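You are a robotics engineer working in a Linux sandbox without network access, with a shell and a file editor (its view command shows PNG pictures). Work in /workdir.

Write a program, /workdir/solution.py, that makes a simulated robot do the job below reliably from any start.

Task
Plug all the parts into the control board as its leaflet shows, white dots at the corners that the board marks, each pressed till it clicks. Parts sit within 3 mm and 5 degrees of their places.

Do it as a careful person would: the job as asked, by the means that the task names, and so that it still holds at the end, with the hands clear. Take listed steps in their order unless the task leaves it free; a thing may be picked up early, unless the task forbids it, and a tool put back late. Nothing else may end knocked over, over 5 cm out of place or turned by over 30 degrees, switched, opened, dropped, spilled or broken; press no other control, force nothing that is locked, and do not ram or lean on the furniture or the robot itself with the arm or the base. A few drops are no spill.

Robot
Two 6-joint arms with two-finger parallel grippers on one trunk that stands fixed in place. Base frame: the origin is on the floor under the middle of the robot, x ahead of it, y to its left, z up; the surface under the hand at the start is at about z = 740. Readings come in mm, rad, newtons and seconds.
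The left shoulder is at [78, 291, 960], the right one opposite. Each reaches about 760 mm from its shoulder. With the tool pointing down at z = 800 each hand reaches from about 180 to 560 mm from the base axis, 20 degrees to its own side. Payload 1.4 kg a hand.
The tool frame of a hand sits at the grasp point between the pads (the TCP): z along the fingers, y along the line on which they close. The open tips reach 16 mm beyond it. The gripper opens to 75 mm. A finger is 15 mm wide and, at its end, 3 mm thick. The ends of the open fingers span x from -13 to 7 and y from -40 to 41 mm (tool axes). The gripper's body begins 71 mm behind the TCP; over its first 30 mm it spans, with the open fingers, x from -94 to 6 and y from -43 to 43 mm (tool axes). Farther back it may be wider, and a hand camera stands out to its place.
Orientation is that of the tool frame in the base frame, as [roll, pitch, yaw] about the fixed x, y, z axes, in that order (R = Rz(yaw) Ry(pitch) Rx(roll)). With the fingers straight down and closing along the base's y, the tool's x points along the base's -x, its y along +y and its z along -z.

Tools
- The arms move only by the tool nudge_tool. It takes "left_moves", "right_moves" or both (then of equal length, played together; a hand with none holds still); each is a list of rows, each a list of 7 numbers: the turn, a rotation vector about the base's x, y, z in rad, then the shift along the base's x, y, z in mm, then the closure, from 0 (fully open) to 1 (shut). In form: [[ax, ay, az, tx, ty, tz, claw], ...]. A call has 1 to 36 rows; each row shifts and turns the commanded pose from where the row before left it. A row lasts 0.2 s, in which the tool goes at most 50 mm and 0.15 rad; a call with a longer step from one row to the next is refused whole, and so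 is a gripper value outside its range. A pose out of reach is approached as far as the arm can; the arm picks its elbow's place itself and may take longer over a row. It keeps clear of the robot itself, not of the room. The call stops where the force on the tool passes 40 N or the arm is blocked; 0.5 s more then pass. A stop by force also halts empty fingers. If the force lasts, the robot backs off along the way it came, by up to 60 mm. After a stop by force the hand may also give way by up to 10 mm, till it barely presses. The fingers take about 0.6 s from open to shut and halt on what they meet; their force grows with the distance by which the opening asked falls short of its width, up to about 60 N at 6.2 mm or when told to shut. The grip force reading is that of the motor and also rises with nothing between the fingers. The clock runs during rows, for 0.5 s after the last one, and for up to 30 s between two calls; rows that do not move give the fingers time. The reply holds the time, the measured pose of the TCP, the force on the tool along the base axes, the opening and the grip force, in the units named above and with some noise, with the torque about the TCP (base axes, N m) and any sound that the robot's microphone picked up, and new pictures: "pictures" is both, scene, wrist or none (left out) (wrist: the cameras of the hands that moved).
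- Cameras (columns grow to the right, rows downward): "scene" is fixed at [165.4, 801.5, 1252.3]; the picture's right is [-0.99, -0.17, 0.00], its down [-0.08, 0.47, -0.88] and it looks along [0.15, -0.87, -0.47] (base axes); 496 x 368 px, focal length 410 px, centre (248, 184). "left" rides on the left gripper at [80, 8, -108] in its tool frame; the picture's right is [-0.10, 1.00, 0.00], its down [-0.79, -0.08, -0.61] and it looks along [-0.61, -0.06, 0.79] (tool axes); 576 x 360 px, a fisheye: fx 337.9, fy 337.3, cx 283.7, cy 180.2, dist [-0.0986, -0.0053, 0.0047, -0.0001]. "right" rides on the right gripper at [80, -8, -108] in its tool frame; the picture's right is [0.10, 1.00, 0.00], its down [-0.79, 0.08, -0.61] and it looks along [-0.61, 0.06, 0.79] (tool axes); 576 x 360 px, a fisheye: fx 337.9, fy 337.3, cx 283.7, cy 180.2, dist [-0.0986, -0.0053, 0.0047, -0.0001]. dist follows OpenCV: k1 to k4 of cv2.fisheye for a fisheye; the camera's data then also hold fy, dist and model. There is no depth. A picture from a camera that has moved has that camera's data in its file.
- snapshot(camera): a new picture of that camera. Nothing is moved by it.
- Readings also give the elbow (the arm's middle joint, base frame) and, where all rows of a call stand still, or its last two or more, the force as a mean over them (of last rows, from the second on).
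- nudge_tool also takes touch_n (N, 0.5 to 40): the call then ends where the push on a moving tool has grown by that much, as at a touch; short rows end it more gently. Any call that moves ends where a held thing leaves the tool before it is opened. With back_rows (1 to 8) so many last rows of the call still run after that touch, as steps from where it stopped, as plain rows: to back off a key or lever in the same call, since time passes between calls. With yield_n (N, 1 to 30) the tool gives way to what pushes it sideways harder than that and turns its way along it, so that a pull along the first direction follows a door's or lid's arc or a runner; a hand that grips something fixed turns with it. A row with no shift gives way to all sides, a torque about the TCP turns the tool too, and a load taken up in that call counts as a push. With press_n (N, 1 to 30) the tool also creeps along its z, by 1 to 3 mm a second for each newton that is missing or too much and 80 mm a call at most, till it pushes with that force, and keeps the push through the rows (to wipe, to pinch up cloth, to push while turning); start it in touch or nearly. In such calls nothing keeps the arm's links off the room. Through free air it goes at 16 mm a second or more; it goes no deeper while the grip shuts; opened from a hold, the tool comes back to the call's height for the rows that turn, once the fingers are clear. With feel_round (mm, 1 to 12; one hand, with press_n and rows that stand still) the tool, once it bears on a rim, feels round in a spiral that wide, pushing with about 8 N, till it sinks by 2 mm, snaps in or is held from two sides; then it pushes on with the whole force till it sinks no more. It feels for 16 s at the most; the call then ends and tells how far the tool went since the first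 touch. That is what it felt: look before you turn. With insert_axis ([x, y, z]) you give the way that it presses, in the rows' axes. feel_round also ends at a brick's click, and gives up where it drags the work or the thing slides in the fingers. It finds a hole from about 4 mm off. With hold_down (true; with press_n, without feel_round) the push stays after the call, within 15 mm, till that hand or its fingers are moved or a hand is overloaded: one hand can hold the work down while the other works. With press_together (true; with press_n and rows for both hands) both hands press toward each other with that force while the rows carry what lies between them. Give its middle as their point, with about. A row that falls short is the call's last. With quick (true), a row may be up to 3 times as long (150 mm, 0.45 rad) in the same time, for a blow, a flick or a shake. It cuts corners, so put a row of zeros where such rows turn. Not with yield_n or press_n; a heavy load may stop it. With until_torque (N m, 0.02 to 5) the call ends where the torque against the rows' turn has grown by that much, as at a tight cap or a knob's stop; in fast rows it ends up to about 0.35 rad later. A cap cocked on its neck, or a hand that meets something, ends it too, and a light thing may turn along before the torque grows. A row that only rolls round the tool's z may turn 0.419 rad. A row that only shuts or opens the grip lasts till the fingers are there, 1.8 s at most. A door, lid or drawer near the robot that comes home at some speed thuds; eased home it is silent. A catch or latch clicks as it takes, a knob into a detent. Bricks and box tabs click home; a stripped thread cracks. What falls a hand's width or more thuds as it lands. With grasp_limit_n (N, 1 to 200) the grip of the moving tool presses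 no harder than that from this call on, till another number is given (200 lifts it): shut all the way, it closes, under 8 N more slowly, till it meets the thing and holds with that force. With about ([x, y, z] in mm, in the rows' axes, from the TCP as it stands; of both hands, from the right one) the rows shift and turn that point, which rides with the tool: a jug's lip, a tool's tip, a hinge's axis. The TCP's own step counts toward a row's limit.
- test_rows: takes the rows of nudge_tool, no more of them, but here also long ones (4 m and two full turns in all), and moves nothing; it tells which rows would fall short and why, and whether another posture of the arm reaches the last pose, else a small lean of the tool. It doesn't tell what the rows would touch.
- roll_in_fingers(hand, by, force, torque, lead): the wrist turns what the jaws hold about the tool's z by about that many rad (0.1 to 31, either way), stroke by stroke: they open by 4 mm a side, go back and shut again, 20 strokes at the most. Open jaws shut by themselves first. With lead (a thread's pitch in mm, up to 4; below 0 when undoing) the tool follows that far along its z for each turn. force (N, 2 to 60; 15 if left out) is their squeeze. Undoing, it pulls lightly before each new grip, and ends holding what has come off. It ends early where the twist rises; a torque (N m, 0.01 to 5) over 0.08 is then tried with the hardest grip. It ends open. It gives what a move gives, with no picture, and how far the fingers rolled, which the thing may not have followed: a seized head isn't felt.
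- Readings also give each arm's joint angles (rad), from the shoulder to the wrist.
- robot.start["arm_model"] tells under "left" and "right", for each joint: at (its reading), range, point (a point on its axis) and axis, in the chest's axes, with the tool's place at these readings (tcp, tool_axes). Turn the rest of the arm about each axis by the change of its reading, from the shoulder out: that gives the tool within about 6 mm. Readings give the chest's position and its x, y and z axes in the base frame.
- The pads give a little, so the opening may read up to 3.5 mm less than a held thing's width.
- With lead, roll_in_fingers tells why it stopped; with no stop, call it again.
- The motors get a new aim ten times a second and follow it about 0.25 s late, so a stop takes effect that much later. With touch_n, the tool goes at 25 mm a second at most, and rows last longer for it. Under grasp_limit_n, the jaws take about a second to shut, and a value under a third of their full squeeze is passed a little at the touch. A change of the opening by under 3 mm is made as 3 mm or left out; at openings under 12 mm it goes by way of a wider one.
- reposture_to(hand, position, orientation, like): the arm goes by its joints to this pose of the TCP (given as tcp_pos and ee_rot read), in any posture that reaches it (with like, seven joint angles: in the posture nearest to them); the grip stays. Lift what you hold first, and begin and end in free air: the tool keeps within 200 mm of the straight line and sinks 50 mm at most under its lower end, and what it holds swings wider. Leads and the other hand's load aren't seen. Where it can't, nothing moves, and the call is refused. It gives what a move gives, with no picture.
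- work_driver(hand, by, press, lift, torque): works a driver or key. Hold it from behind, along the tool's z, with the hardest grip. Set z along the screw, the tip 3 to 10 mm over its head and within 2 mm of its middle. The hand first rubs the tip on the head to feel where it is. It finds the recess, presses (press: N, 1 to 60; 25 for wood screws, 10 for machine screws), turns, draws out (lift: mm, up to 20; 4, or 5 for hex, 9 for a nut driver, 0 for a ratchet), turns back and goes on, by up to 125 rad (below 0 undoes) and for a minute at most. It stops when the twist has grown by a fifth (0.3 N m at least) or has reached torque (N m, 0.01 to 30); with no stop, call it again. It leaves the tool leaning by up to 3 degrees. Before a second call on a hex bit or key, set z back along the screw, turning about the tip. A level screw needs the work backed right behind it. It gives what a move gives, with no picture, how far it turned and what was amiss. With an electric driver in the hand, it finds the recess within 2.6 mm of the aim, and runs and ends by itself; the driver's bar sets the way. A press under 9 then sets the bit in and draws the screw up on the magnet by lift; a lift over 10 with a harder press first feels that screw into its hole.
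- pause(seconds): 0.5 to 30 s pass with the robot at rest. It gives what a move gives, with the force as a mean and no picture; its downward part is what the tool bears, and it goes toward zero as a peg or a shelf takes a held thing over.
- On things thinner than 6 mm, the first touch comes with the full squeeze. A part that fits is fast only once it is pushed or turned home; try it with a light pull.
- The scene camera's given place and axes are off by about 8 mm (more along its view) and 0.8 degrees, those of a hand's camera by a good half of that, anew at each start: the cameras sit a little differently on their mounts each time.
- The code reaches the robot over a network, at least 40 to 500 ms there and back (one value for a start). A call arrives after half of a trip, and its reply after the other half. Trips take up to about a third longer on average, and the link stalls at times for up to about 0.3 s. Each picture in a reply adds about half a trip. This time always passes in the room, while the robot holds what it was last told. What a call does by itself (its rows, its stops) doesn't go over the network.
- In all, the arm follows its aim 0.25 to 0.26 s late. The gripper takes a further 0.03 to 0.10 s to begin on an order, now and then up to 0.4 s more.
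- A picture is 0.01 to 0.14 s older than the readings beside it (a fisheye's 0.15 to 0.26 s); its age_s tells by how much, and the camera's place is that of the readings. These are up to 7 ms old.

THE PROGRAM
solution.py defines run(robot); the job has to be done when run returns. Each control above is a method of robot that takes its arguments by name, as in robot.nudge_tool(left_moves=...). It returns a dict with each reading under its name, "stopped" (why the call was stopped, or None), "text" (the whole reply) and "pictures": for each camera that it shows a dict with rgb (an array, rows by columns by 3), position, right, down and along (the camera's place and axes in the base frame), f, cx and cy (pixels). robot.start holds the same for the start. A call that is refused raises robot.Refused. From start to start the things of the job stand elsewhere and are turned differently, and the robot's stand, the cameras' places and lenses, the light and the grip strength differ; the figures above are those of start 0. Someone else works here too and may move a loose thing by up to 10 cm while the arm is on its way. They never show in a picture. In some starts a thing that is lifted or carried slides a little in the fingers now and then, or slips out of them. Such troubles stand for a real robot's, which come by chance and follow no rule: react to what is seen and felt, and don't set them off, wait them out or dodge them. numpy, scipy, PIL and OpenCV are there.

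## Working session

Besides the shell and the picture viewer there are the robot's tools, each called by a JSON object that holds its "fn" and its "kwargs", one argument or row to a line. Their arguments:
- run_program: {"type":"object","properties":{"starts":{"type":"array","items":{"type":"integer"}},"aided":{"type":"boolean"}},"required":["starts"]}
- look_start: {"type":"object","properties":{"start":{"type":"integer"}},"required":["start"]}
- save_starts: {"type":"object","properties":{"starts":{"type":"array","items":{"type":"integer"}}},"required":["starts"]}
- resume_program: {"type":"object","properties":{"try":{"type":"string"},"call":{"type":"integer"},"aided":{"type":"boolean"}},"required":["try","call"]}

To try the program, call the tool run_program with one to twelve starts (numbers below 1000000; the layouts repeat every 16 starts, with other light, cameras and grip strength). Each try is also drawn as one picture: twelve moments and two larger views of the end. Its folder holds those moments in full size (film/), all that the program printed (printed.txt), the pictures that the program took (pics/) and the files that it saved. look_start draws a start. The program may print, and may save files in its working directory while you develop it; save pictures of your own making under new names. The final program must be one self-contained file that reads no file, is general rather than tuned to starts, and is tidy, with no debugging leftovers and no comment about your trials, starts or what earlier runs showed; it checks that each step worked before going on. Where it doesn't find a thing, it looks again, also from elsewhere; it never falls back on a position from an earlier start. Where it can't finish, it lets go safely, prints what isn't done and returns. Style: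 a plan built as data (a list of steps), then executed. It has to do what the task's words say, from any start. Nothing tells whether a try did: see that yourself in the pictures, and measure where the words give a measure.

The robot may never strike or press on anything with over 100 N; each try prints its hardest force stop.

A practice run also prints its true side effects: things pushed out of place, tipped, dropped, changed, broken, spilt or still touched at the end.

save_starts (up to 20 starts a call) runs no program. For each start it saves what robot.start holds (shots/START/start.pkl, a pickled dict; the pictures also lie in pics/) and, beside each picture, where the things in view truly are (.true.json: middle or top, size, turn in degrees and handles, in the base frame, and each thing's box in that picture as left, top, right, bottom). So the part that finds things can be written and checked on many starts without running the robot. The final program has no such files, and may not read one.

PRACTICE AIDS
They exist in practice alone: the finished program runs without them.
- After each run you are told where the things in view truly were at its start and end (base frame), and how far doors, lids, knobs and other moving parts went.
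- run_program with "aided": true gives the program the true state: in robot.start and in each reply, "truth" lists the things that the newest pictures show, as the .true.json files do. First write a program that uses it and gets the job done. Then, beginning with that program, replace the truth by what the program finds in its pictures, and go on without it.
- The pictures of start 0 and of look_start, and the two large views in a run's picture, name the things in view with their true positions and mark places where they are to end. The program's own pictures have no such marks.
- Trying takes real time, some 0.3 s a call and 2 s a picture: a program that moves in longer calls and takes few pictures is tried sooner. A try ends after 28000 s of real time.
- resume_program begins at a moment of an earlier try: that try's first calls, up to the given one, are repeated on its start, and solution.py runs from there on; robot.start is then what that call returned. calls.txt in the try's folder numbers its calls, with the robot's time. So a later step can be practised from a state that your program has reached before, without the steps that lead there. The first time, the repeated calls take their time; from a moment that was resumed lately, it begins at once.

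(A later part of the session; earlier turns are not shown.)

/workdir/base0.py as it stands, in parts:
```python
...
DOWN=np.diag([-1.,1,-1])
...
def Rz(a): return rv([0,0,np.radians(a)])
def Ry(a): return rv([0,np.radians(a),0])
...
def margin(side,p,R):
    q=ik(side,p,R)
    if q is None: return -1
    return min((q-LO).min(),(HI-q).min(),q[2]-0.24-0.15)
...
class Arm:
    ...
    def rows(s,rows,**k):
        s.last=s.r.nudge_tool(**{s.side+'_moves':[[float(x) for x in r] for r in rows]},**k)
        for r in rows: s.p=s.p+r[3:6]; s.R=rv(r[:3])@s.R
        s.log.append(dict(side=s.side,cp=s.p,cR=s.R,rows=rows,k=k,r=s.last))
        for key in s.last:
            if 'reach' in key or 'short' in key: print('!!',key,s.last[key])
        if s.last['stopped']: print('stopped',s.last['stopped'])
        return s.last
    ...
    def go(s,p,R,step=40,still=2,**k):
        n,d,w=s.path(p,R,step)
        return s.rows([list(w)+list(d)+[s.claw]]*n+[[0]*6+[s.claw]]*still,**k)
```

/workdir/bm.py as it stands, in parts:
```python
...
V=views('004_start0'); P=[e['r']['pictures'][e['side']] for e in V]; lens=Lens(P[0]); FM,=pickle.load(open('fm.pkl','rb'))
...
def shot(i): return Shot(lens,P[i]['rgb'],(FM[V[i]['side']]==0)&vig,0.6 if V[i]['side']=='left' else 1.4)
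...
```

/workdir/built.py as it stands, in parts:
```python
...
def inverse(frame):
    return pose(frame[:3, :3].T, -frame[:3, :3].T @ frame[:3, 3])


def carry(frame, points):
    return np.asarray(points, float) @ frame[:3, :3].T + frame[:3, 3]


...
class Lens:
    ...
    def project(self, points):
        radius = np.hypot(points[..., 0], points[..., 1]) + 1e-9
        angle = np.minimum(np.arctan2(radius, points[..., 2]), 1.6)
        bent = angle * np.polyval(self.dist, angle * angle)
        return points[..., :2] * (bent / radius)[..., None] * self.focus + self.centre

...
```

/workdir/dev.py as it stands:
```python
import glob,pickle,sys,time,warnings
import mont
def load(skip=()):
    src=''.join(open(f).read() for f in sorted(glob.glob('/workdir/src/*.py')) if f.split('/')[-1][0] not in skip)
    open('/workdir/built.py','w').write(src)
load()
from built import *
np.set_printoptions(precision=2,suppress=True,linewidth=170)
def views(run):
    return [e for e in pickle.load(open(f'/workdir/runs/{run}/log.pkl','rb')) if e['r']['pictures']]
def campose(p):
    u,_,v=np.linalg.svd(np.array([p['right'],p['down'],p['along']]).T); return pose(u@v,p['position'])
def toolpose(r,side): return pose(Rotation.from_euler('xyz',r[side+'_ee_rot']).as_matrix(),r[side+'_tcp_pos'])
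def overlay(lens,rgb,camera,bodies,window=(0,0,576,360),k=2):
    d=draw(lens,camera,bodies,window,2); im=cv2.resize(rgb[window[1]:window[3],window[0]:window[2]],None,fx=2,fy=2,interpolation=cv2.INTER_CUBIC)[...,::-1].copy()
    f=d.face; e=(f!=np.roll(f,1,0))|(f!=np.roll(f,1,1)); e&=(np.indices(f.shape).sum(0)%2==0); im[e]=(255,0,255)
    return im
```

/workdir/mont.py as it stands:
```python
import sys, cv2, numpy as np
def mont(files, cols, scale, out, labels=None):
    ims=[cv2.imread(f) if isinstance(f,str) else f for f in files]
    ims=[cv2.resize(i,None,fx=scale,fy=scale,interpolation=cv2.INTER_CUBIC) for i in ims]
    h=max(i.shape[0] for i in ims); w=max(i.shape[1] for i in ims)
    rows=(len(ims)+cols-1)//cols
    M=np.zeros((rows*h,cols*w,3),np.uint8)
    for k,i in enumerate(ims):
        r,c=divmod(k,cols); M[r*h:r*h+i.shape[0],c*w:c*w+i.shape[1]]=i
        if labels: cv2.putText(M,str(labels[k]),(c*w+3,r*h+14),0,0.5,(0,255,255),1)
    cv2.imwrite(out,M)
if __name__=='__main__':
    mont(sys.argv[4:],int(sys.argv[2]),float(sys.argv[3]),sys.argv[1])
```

```bash
cd /workdir; cat > t.py <<'E'
from bm import *
F=pickle.load(open('cams.pkl','rb'))
T=pickle.load(open('runs/004_start0/log.pkl','rb'))
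tr={}
for e in T:
    for t in e['r'].get('truth',[]): tr[(t['name'],tuple(t['centre']))]=t
for k,t in tr.items(): print({a:b for a,b in t.items() if a!='box'})
parts=[t for t in tr.values() if 'shirt' not in t['name']]
for j,t in enumerate(parts):
    p=np.array(t['centre'])-[415,30,748]; L=[]
    for i in range(99):
        if F[i][2]<0.5: continue
        q=carry(inverse(F[i][0]),p); uv=lens.project(q)
        if q[2]>0 and 30<uv[0]<546 and 30<uv[1]<330 and shot(i).clear[int(uv[1]),int(uv[0])]>0: L.append((np.linalg.norm(q)*(1 if V[i]['side']=='left' else 1.3),i,uv))
    L.sort(key=lambda a:a[0]); print(j,t['name'],[(i,int(d)) for d,i,_ in L[:8]])
    ims=[]
    for d,i,uv in L[:6]:
        dd=np.linalg.norm(carry(inverse(F[i][0]),p)); r=int(338*30/dd)
        im=cv2.getRectSubPix(P[i]['rgb'],(2*r,2*r),tuple(map(float,uv)))[::-1,::-1,::-1]
        ims.append(cv2.resize(im,(300,300),interpolation=cv2.INTER_CUBIC))
    while len(ims)<6: ims.append(np.zeros((300,300,3),np.uint8))
    cv2.imwrite(f'v/p{j}.png',np.hstack(ims))
n=len(parts)
for a in range(0,n,5): cv2.imwrite(f'v/pp{a//5}.png',np.vstack([cv2.imread(f'v/p{j}.png') for j in range(a,min(n,a+5))]))
E
python3 t.py
```

```text
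{'name': 'processor module', 'centre': [542.0, -42.0, 758.0], 'size': [45.0, 19.0, 19.0], 'yaw': -153.0, 'tilt': 0, 'foot_top_z': [748.0, 767.0]}
{'name': 'regulator module', 'centre': [432.0, 302.0, 757.0], 'size': [16.0, 22.0, 19.0], 'yaw': 69.0, 'tilt': 0, 'foot_top_z': [748.0, 767.0]}
{'name': 'receiver module', 'centre': [552.0, 13.0, 758.0], 'size': [20.0, 30.0, 20.0], 'yaw': 73.0, 'tilt': 0, 'foot_top_z': [748.0, 768.0]}
{'name': 'motor driver', 'centre': [213.0, 316.0, 751.0], 'size': [23.0, 17.0, 22.0], 'yaw': -63.0, 'tilt': 97, 'foot_top_z': [739.0, 764.0]}
{'name': 'motor driver', 'centre': [529.0, 158.0, 756.0], 'size': [23.0, 17.0, 22.0], 'yaw': 105.0, 'tilt': 90, 'foot_top_z': [748.0, 765.0]}
{'name': 'plug-in relay', 'centre': [539.0, 91.0, 756.0], 'size': [23.0, 16.0, 31.0], 'yaw': -37.0, 'tilt': 90, 'foot_top_z': [748.0, 764.0]}
{'name': 'plug-in relay', 'centre': [562.0, 185.0, 756.0], 'size': [23.0, 16.0, 31.0], 'yaw': 86.0, 'tilt': 90, 'foot_top_z': [748.0, 764.0]}
{'name': 'green blade fuse', 'centre': [401.0, -216.0, 752.0], 'size': [29.0, 9.0, 30.0], 'yaw': 18.0, 'tilt': 90, 'foot_top_z': [748.0, 757.0]}
{'name': 'orange blade fuse', 'centre': [520.0, -98.0, 752.0], 'size': [29.0, 9.0, 30.0], 'yaw': -84.0, 'tilt': 90, 'foot_top_z': [748.0, 757.0]}
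{'name': 'red blade fuse', 'centre': [484.0, -124.0, 752.0], 'size': [29.0, 9.0, 30.0], 'yaw': 82.0, 'tilt': 90, 'foot_top_z': [748.0, 757.0]}
{'name': 'two-way terminal block', 'centre': [354.0, -209.0, 755.0], 'size': [15.0, 15.0, 22.0], 'yaw': 10.0, 'tilt': 90, 'foot_top_z': [748.0, 763.0]}
{'name': 'two-way terminal block', 'centre': [510.0, -253.0, 755.0], 'size': [15.0, 15.0, 22.0], 'yaw': 164.0, 'tilt': 90, 'foot_top_z': [748.0, 763.0]}
{'name': 'three-way terminal block', 'centre': [288.0, -9.0, 755.0], 'size': [23.0, 15.0, 22.0], 'yaw': -9.0, 'tilt': 90, 'foot_top_z': [748.0, 763.0]}
{'name': 'four-way terminal block', 'centre': [553.0, -90.0, 755.0], 'size': [30.0, 15.0, 22.0], 'yaw': -54.0, 'tilt': 90, 'foot_top_z': [748.0, 763.0]}
{'name': 'speed knob', 'centre': [225.0, 193.0, 752.0], 'size': [20.0, 20.0, 16.0], 'yaw': -56.0, 'tilt': 29, 'foot_top_z': [738.0, 766.0]}
{'name': 'control board', 'centre': [415.0, 30.0, 768.0], 'size': [232.0, 152.0, 40.0], 'yaw': -90.0, 'tilt': 0, 'foot_top_z': [748.0, 788.0]}
{'name': 'flux jar', 'centre': [295.0, 415.0, 765.0], 'size': [44.0, 44.0, 43.0], 'yaw': -90.0, 'tilt': 0, 'foot_top_z': [744.0, 787.0]}
{'name': 'blue project board', 'centre': [405.0, 30.0, 749.0], 'size': [600.0, 340.0, 18.0], 'yaw': -90.0, 'tilt': 0, 'foot_top_z': [740.0, 757.0]}
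{'name': 'folded club t-shirt', 'centre': [380.0, -418.0, 771.0], 'size': [215.0, 244.0, 21.0], 'yaw': -89.0, 'tilt': 0, 'foot_top_z': [761.0, 781.0]}
{'name': 'swab tube', 'centre': [395.0, 420.0, 778.0], 'size': [22.0, 22.0, 69.0], 'yaw': -90.0, 'tilt': 0, 'foot_top_z': [744.0, 813.0]}
{'name': 'control board leaflet', 'centre': [705.0, 116.0, 873.0], 'size': [420.0, 193.0, 265.0], 'yaw': -85.0, 'tilt': 0, 'foot_top_z': [740.0, 1005.0]}
{'name': 'folded club t-shirt', 'centre': [388.0, -413.0, 750.0], 'size': [215.0, 244.0, 21.0], 'yaw': -91.0, 'tilt': 0, 'foot_top_z': [738.0, 762.0]}
{'name': 'orange blade fuse', 'centre': [520.0, -99.0, 752.0], 'size': [29.0, 9.0, 30.0], 'yaw': -84.0, 'tilt': 90, 'foot_top_z': [748.0, 757.0]}
{'name': 'four-way terminal block', 'centre': [551.0, -93.0, 755.0], 'size': [30.0, 15.0, 22.0], 'yaw': -60.0, 'tilt': 90, 'foot_top_z': [748.0, 763.0]}
{'name': 'blue club t-shirt', 'centre': [661.0, -390.0, 775.0], 'corners': [[554.0, -364.0, 751.0], [682.0, -511.0, 775.0], [770.0, -362.0, 742.0], [625.0, -286.0, 747.0]], 'top_z': 857.0, 'own_corners': [[556.0, -355.0, 742.0], [669.0, -454.0, 741.0], [685.0, -433.0, 741.0], [632.0, -317.0, 741.0]], 'lies_open': 0.18, 'neck': [741.0, -415.0, 745.0]}
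0 processor module [(98, 180), (86, 185), (87, 189), (39, 200), (40, 202), (38, 207), (85, 218), (45, 245)]
1 regulator module [(37, 178), (36, 183), (34, 238), (48, 245), (29, 256), (33, 258), (27, 303), (20, 319)]
2 receiver module [(39, 175), (87, 192), (98, 206), (86, 212), (45, 215), (44, 222), (42, 229), (43, 232)]
3 motor driver [(26, 278), (24, 355), (71, 626), (64, 663), (53, 717), (97, 807), (78, 807), (77, 839)]
4 motor driver [(41, 162), (42, 181), (46, 185), (29, 215), (12, 222), (34, 240), (25, 252), (0, 257)]
5 plug-in relay [(45, 173), (44, 176), (43, 180), (42, 191), (41, 206), (16, 220), (46, 238), (2, 248)]
6 plug-in relay [(48, 175), (42, 208), (12, 243), (29, 251), (28, 260), (34, 263), (0, 271), (14, 285)]
7 green blade fuse [(89, 194), (88, 203), (81, 221), (92, 221), (79, 240), (93, 241), (82, 270), (83, 280)]
8 orange blade fuse [(86, 180), (90, 182), (87, 211), (97, 216), (91, 228), (39, 234), (40, 238), (38, 245)]
9 red blade fuse [(91, 194), (90, 202), (59, 230), (39, 245), (77, 247), (40, 252), (4, 253), (53, 258)]
10 two-way terminal block [(92, 196), (93, 200), (79, 252), (75, 289), (15, 295), (83, 296), (51, 327), (90, 341)]
11 two-way terminal block [(94, 200), (78, 256), (79, 257), (81, 268), (83, 282), (91, 286), (98, 304), (89, 318)]
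12 three-way terminal block [(95, 213), (2, 242), (27, 272), (64, 292), (71, 293), (16, 305), (6, 308), (65, 313)]
13 four-way terminal block [(90, 185), (98, 198), (85, 203), (86, 204), (96, 216), (97, 219), (87, 225), (40, 242)]
14 speed knob [(24, 275), (35, 278), (8, 347), (67, 390), (71, 487), (64, 515), (53, 570), (80, 652)]
15 control board [(19, 190), (22, 193), (4, 195), (43, 196), (7, 202), (3, 203), (2, 206), (63, 210)]
16 flux jar [(33, 274), (34, 319), (24, 419), (67, 640), (70, 697), (71, 724), (59, 732), (53, 809)]
17 blue project board [(22, 204), (19, 207), (7, 209), (4, 211), (3, 212), (2, 214), (10, 217), (9, 231)]
18 swab tube [(36, 197), (31, 257), (33, 287), (34, 306), (30, 329), (29, 351), (26, 361), (1, 399)]
19 control board leaflet [(48, 228), (38, 250), (42, 291), (29, 343), (36, 415), (24, 432), (37, 448), (96, 490)]
20 orange blade fuse [(86, 181), (90, 183), (87, 212), (97, 215), (91, 228), (39, 235), (40, 239), (38, 246)]
21 four-way terminal block [(90, 186), (98, 197), (85, 201), (86, 203), (96, 213), (97, 217), (87, 225), (40, 243)]
```

View /workdir/v/pp0.png

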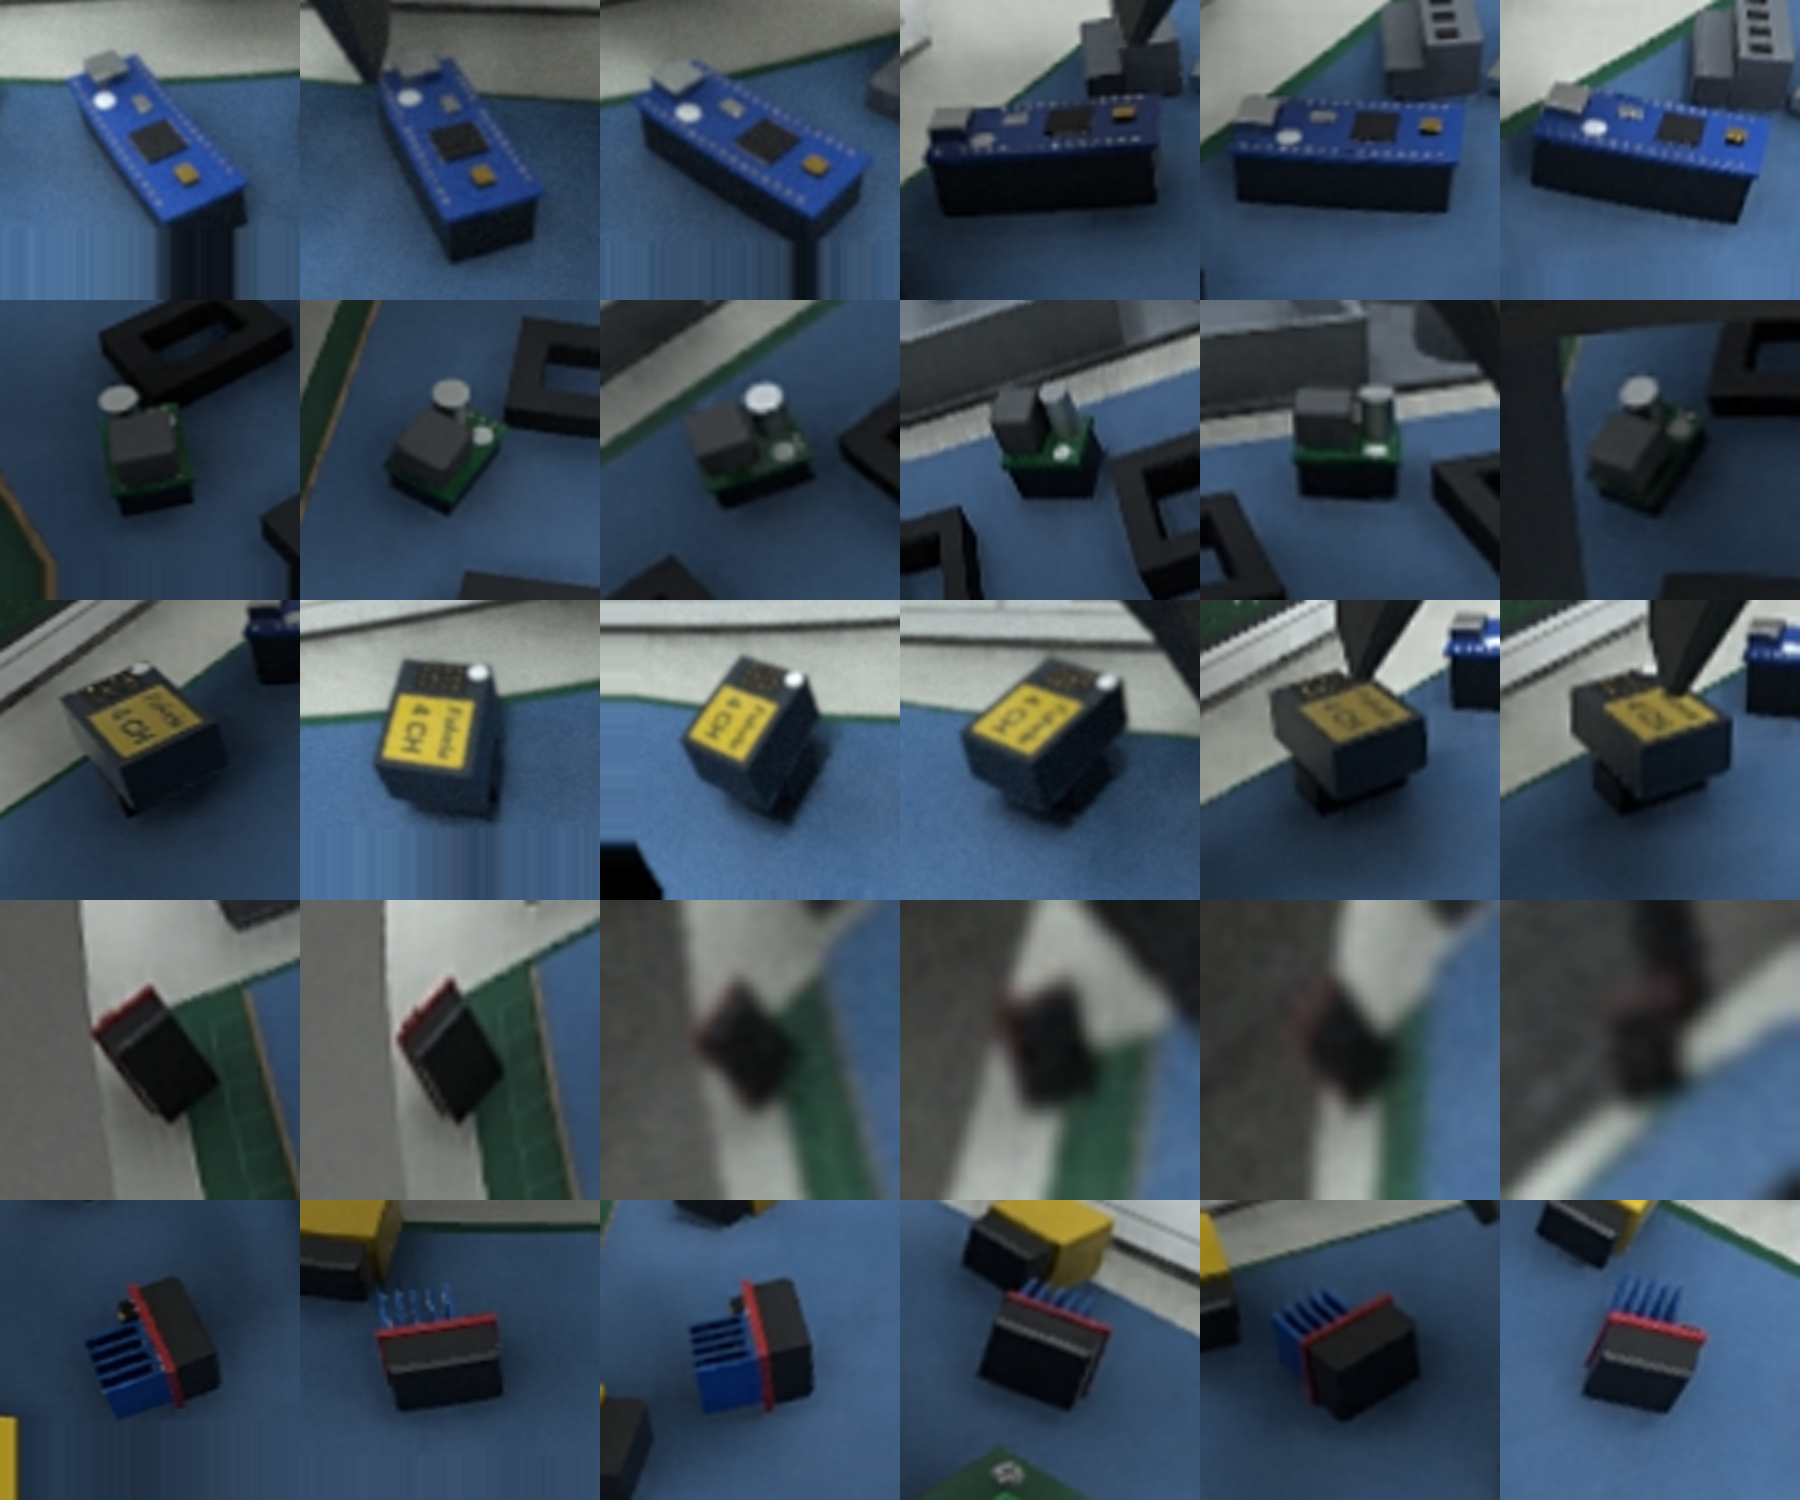

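View /workdir/v/pp1.png

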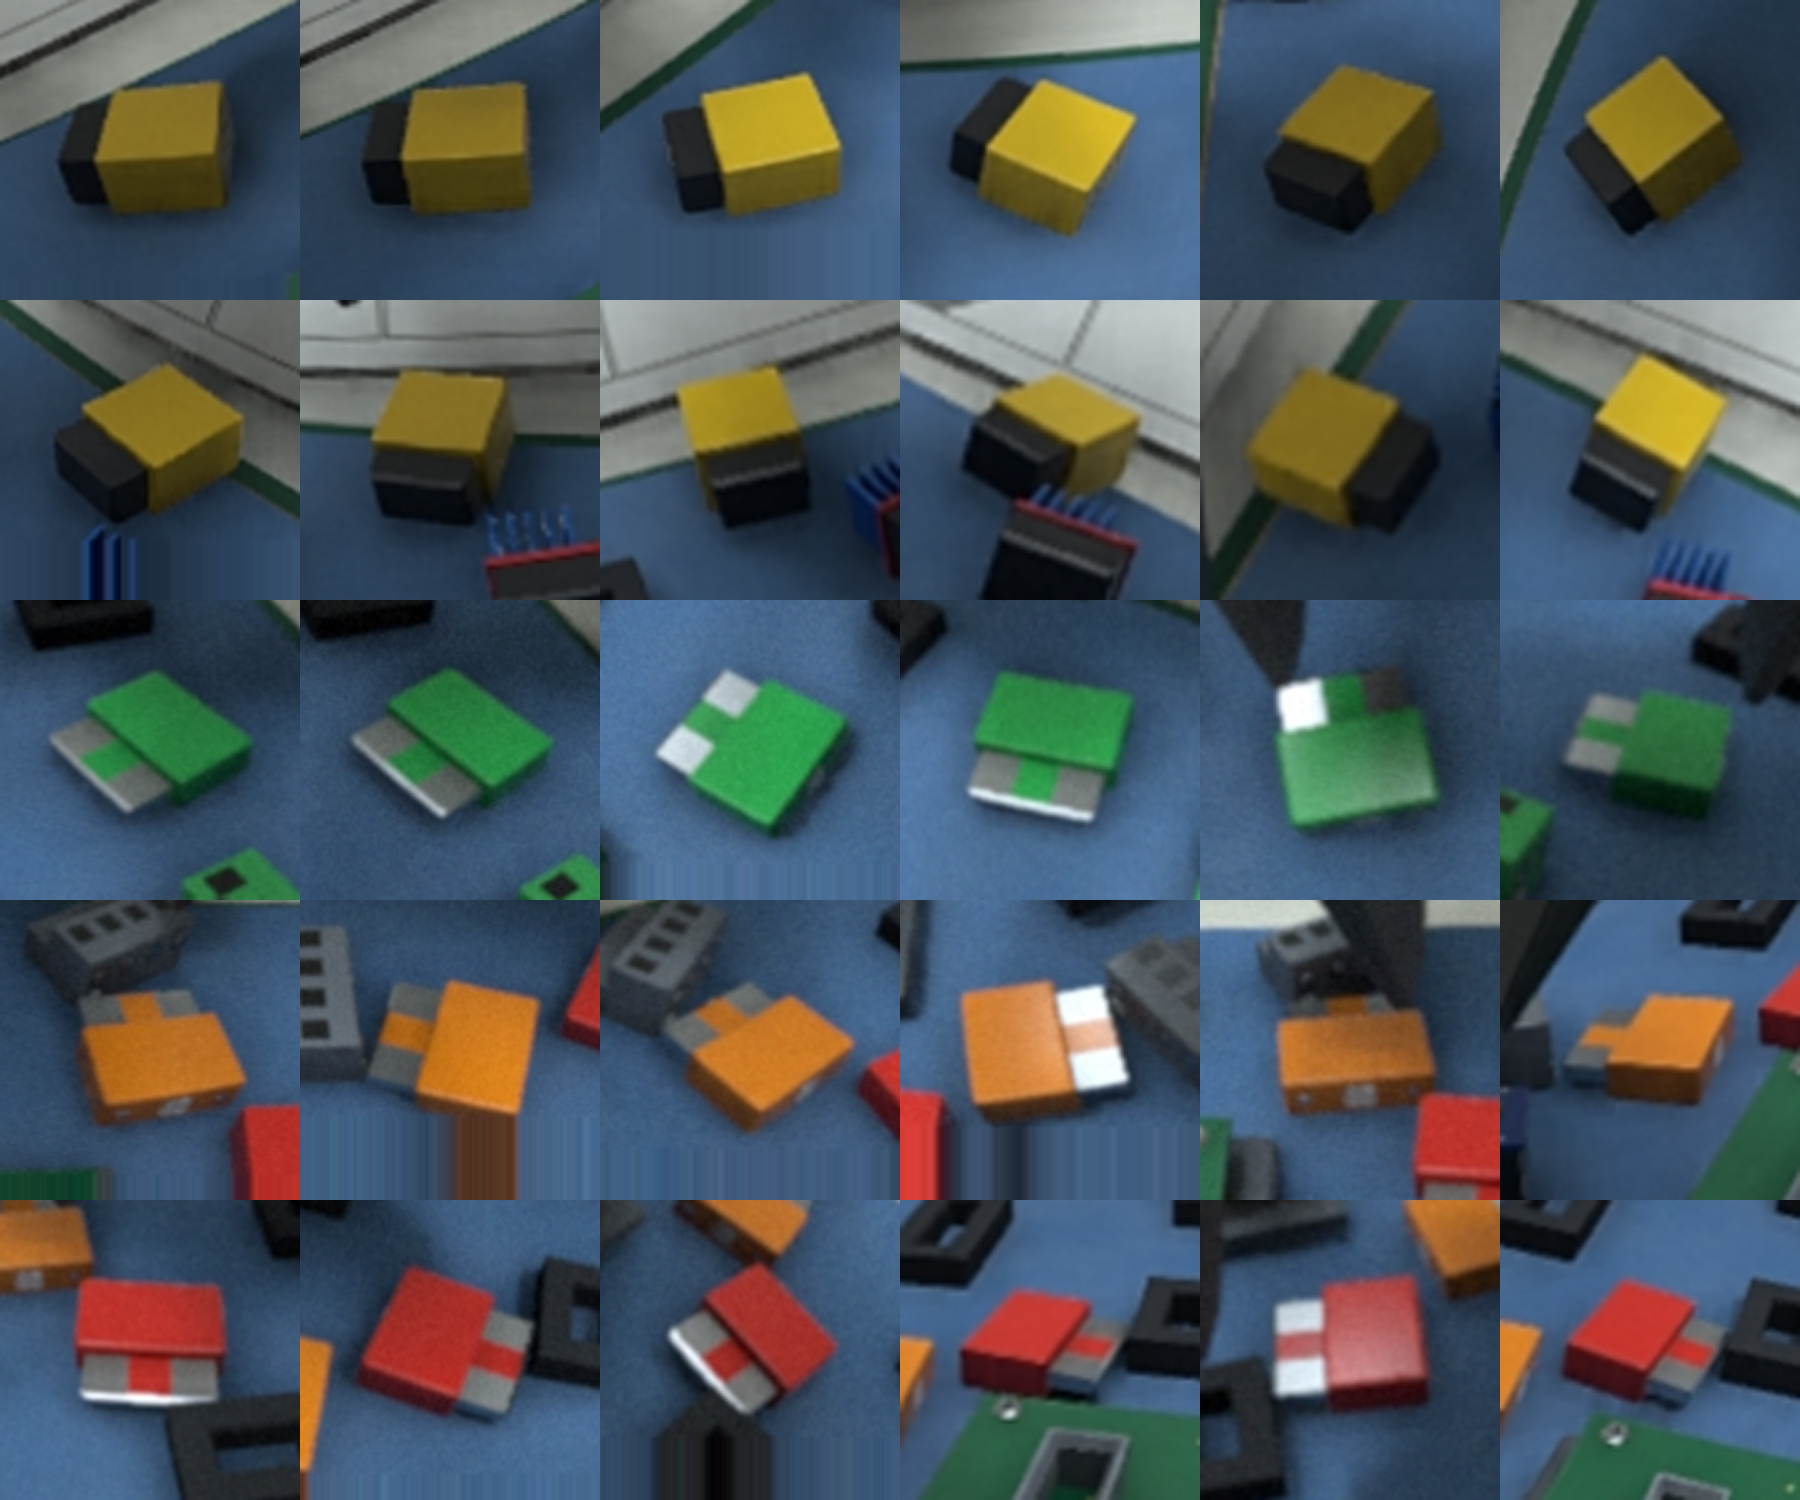

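View /workdir/v/pp2.png

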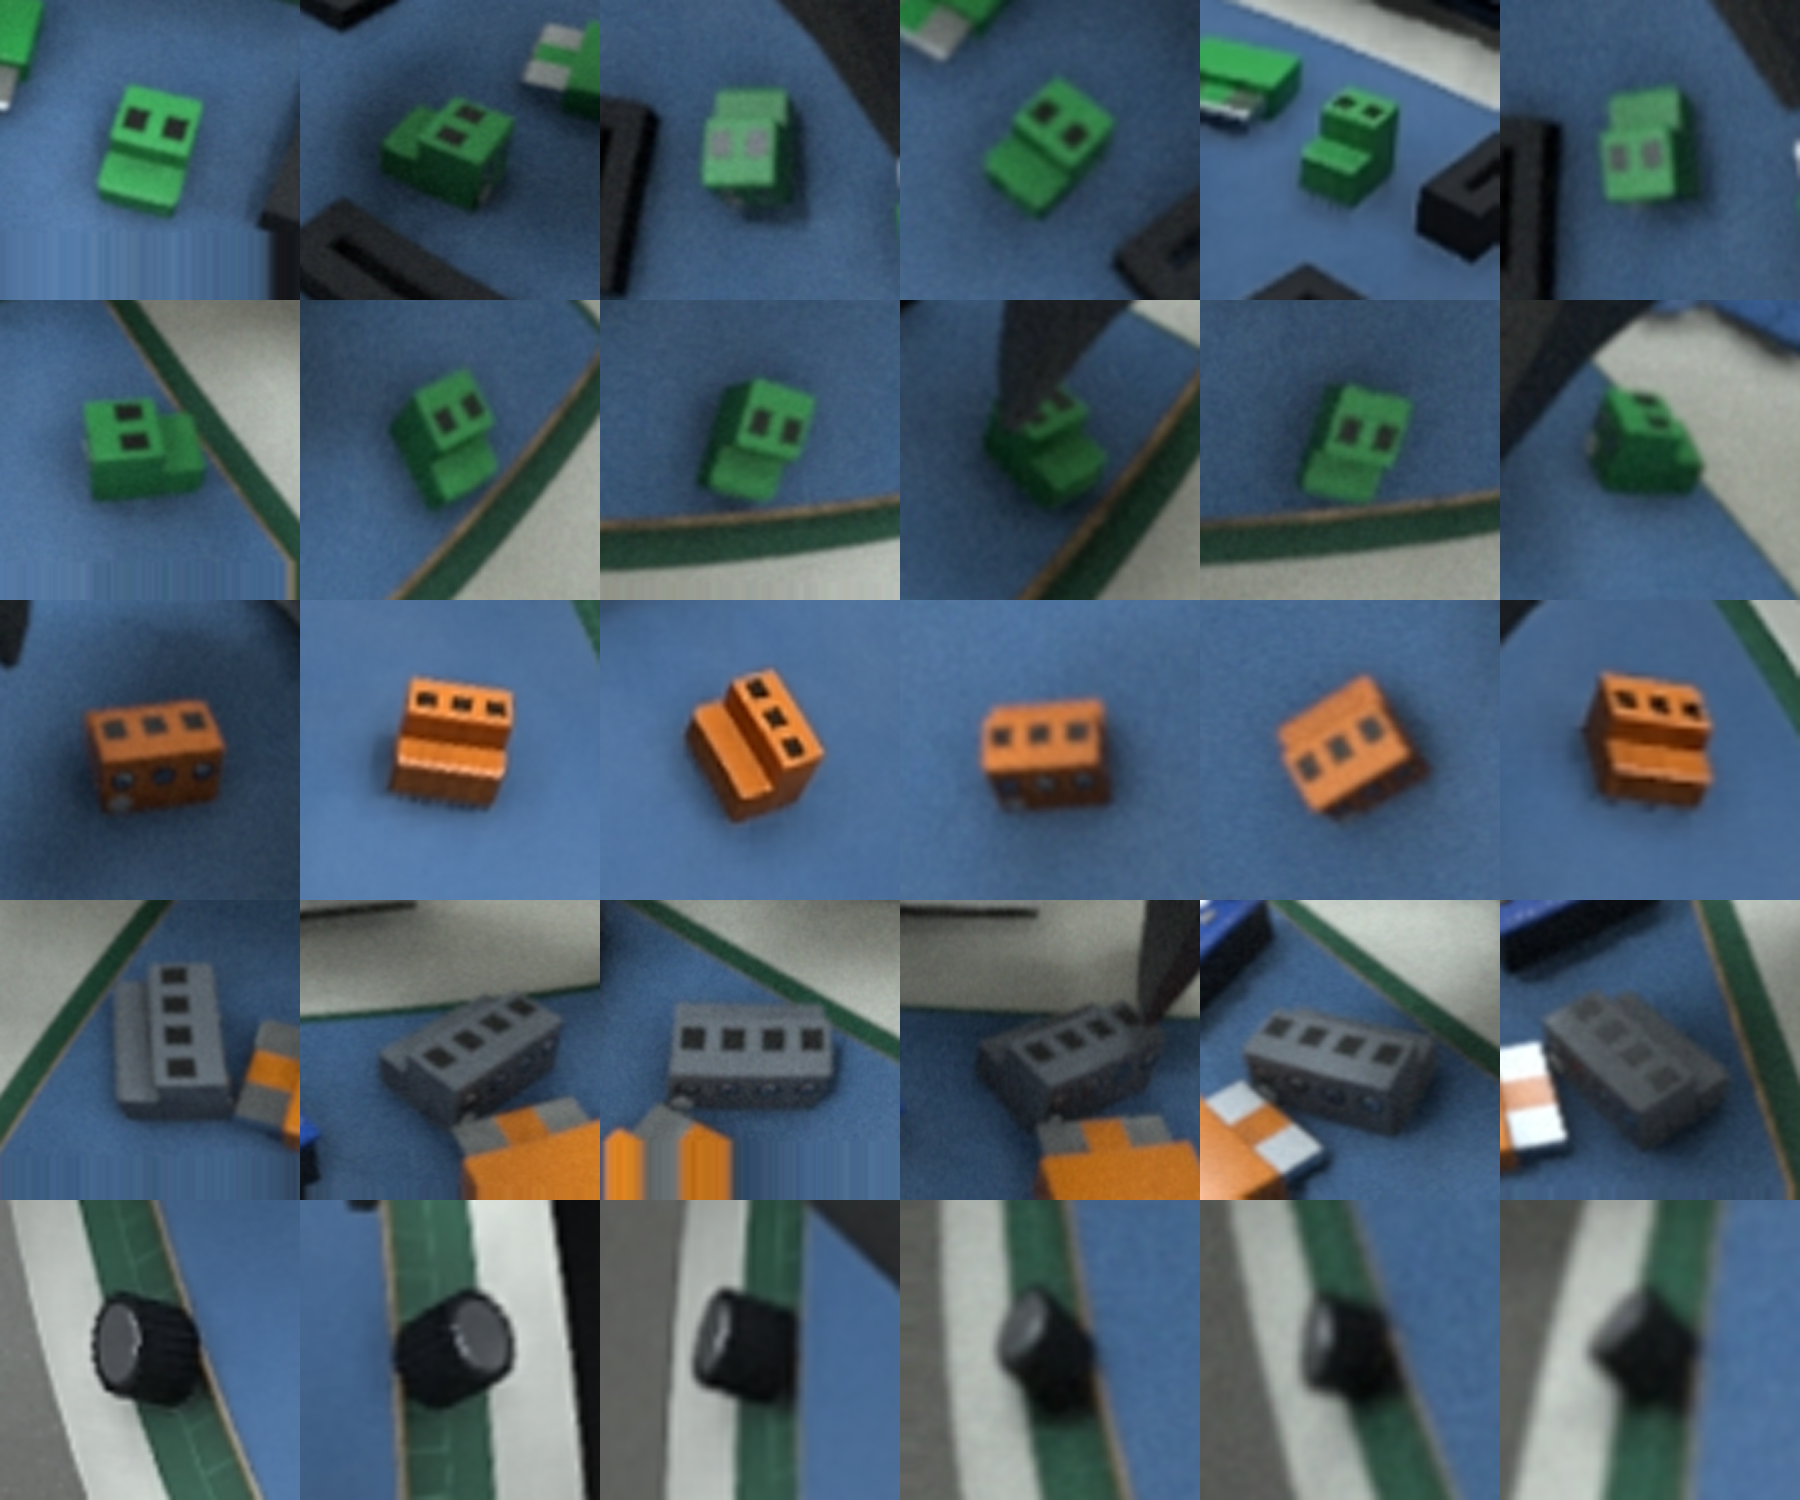

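```bash
cd /workdir; ls runs/003_start0/pics | grep png | tr '\n' ' '; python3 -c "
import cv2,numpy as np
ims=[cv2.imread('runs/003_start0/pics/'+f)[::-1,::-1] for f in sorted(__import__('os').listdir('runs/003_start0/pics')) if f.endswith('png') and f[:3] in ('011','014')]
import mont; mont.mont(ims,1,2.6,'v/a.png')"
```

```text
000_left.png 000_right.png 000_scene.png 002_left.png 005_left.png 007_left.png 009_left.png 011_left.png 014_left.png 016_left.png 018_left.png 022_left.png 024_left.png 026_left.png 029_left.png 031_left.png 033_left.png 
```

View /workdir/v/a.png

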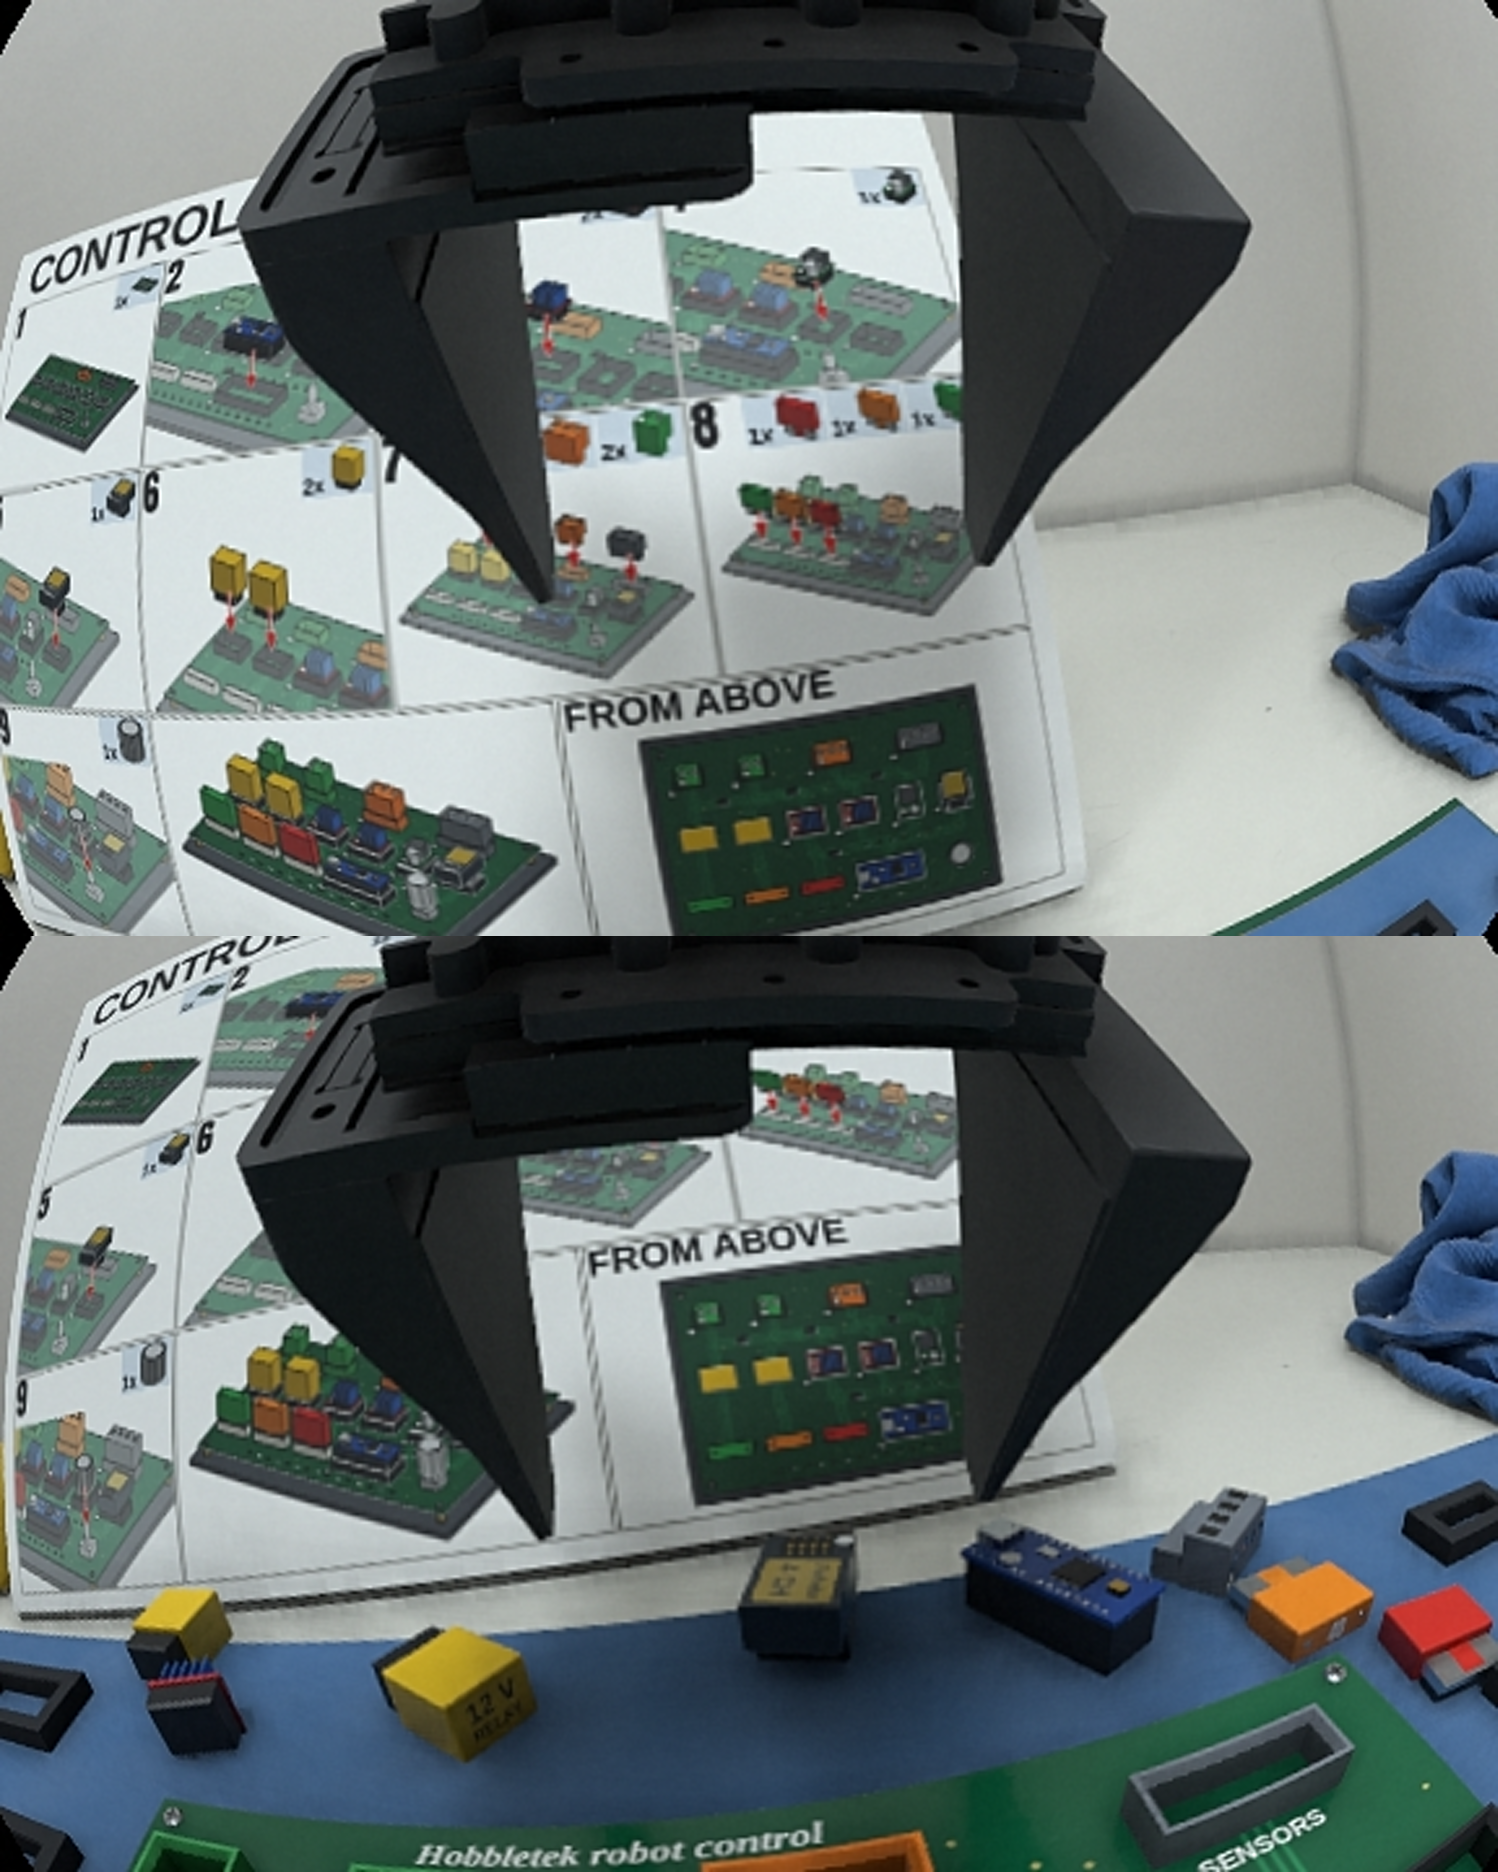

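```bash
cd /workdir; cp solution.py s4.py; cat base0.py > solution.py; cat >> solution.py <<'E'

def run(robot):
    log=[]; t0=time.time(); print('wall',t0)
    L=Arm(robot,'left',log); R=Arm(robot,'right',log)
    for A in (L,R):
        A.go([330,330*A.sg,1030],Rz(25*A.sg)@Ry(-70)@DOWN)
        for c in (0,0.25,0.5,0.75,1.0):
            A.claw=c; A.rows([[0]*6+[c]]*5,pictures='wrist')
        A.claw=0; A.rows([[0]*7]*4)
    p=np.array([290,440,1000.]); v=p+[0,0,70]-[165,801,1252]; v/=np.linalg.norm(v)
    y=-v; z=np.array([0,0,-1.]); z-=y*(z@y); z/=np.linalg.norm(z); R0=np.array([np.cross(y,z),y,z]).T
    for c in (0,0.75):
        L.claw=c
        for a in (0,-45,-90,45,90):
            Rt=R0@Rz(a); print(a,margin(1,p,Rt))
            if margin(1,p,Rt)>0.05: L.go(p,Rt,still=4,pictures='scene')
    pickle.dump(log,open('log.pkl','wb')); print('wall',time.time())
E
```

```text
(no output)
```

{"fn": "run_program", "kwargs": {
  "starts": [0,1]
}}

```text
start 0: the program ran to its end; ended at 62 s after 24 calls; force stops 0; side effects: none; picture: runs/005_start0/film.png
truly, at the start (base frame, mm): processor module middle [542.0, -42.0, 758.0], turned -153.0 degrees; regulator module middle [432.0, 302.0, 757.0], turned 69.0 degrees; receiver module middle [552.0, 13.0, 758.0], turned 73.0 degrees; motor driver middle [213.0, 316.0, 751.0], turned -63.0 degrees; motor driver middle [529.0, 158.0, 756.0], turned 105.0 degrees; plug-in relay middle [539.0, 91.0, 756.0], turned -37.0 degrees; plug-in relay middle [562.0, 185.0, 756.0], turned 86.0 degrees; green blade fuse middle [401.0, -216.0, 752.0], turned 18.0 degrees; orange blade fuse middle [520.0, -98.0, 752.0], turned -84.0 degrees; red blade fuse middle [484.0, -124.0, 752.0], turned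 82.0 degrees; two-way terminal block middle [354.0, -209.0, 755.0], turned 10.0 degrees; two-way terminal block middle [510.0, -253.0, 755.0], turned 164.0 degrees; three-way terminal block middle [288.0, -9.0, 755.0], turned -9.0 degrees; four-way terminal block middle [553.0, -90.0, 755.0], turned -54.0 degrees; speed knob middle [225.0, 193.0, 752.0], turned -56.0 degrees; folded club t-shirt middle [380.0, -418.0, 771.0], turned -89.0 degrees
truly, at the end (base frame, mm): processor module middle [542.0, -42.0, 758.0], turned -153.0 degrees; regulator module middle [432.0, 302.0, 757.0], turned 69.0 degrees; receiver module middle [552.0, 13.0, 758.0], turned 73.0 degrees; motor driver middle [213.0, 316.0, 751.0], turned -63.0 degrees; motor driver middle [529.0, 158.0, 756.0], turned 105.0 degrees; plug-in relay middle [539.0, 91.0, 756.0], turned -37.0 degrees; plug-in relay middle [562.0, 185.0, 756.0], turned 86.0 degrees; green blade fuse middle [401.0, -216.0, 752.0], turned 18.0 degrees; orange blade fuse middle [520.0, -98.0, 752.0], turned -84.0 degrees; red blade fuse middle [484.0, -124.0, 752.0], turned 82.0 degrees; two-way terminal block middle [354.0, -209.0, 755.0], turned 10.0 degrees; two-way terminal block middle [510.0, -253.0, 755.0], turned 164.0 degrees; three-way terminal block middle [288.0, -9.0, 755.0], turned -9.0 degrees; four-way terminal block middle [553.0, -90.0, 755.0], turned -54.0 degrees; speed knob middle [225.0, 193.0, 752.0], turned -56.0 degrees; flux jar middle [295.0, 415.0, 765.0], turned -90.0 degrees
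wall 1798209001.7096384
0 0.17219175527761665
-45 0.17047755944599263
-90 0.17466886682017657
45 0.18352312161115125
90 0.18532617798193152
0 0.17219175527761665
-45 0.17047755944599263
-90 0.17466886682017657
45 0.18352312161115125
90 0.18532617798193152
wall 1798209039.4563787

start 1: the program ran to its end; ended at 63 s after 24 calls; force stops 0; side effects: none; picture: runs/005_start1/film.png
truly, at the start (base frame, mm): processor module middle [325.0, 148.0, 758.0], turned -148.0 degrees; regulator module middle [412.0, 246.0, 757.0], turned 29.0 degrees; receiver module middle [649.0, 344.0, 750.0], turned 173.0 degrees; motor driver middle [513.0, 365.0, 756.0], turned 13.0 degrees; motor driver middle [344.0, 63.0, 756.0], turned -57.0 degrees; plug-in relay middle [402.0, 305.0, 756.0], turned -70.0 degrees; plug-in relay middle [590.0, 103.0, 756.0], turned 101.0 degrees; green blade fuse middle [304.0, -174.0, 752.0], turned -46.0 degrees; orange blade fuse middle [294.0, 77.0, 752.0], turned -26.0 degrees; red blade fuse middle [356.0, -42.0, 752.0], turned 51.0 degrees; two-way terminal block middle [609.0, -214.0, 755.0], turned -38.0 degrees; two-way terminal block middle [344.0, -127.0, 755.0], turned 78.0 degrees; three-way terminal block middle [551.0, -196.0, 755.0], turned -52.0 degrees; four-way terminal block middle [571.0, 24.0, 755.0], turned -69.0 degrees; speed knob middle [538.0, 303.0, 756.0], turned -39.0 degrees; control board middle [465.0, 80.0, 768.0], turned -90.0 degrees
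truly, at the end (base frame, mm): processor module middle [325.0, 148.0, 758.0], turned -148.0 degrees; regulator module middle [412.0, 246.0, 757.0], turned 29.0 degrees; receiver module middle [649.0, 344.0, 750.0], turned 173.0 degrees; motor driver middle [513.0, 365.0, 756.0], turned 13.0 degrees; motor driver middle [344.0, 63.0, 756.0], turned -57.0 degrees; plug-in relay middle [402.0, 305.0, 756.0], turned -70.0 degrees; plug-in relay middle [590.0, 103.0, 756.0], turned 101.0 degrees; green blade fuse middle [304.0, -174.0, 752.0], turned -46.0 degrees; orange blade fuse middle [294.0, 77.0, 752.0], turned -26.0 degrees; red blade fuse middle [356.0, -42.0, 752.0], turned 51.0 degrees; two-way terminal block middle [609.0, -214.0, 755.0], turned -38.0 degrees; two-way terminal block middle [344.0, -127.0, 755.0], turned 78.0 degrees; three-way terminal block middle [551.0, -196.0, 755.0], turned -52.0 degrees; four-way terminal block middle [571.0, 24.0, 755.0], turned -69.0 degrees; speed knob middle [538.0, 303.0, 756.0], turned -39.0 degrees; flux jar middle [345.0, 465.0, 765.0], turned -90.0 degrees
wall 1798209000.9544172
0 0.17219175527761665
-45 0.17047755944599263
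-90 0.17466886682017657
45 0.18352312161115125
90 0.18532617798193152
0 0.17219175527761665
-45 0.17047755944599263
-90 0.17466886682017657
45 0.18352312161115125
90 0.18532617798193152
wall 1798209039.1169574
```

```bash
cd /workdir; cat > t.py <<'E'
from dev import *
V=views('005_start1')
ims=[e['r']['pictures'][e['side']]['rgb'][::-1,::-1,::-1][:280,60:520] for e in V[:10]]
g=lambda im:(255*(im/255.)**0.6).astype(np.uint8)
mont.mont([g(i) for i in ims[:5]+ims[5:6]],2,2,'v/a.png')
ims=[e['r']['pictures']['scene']['rgb'][...,::-1] for e in V[10:]]
mont.mont([g(i) for i in ims[:6]],3,1.3,'v/b.png')
E
python3 t.py
```

```text
(no output)
```

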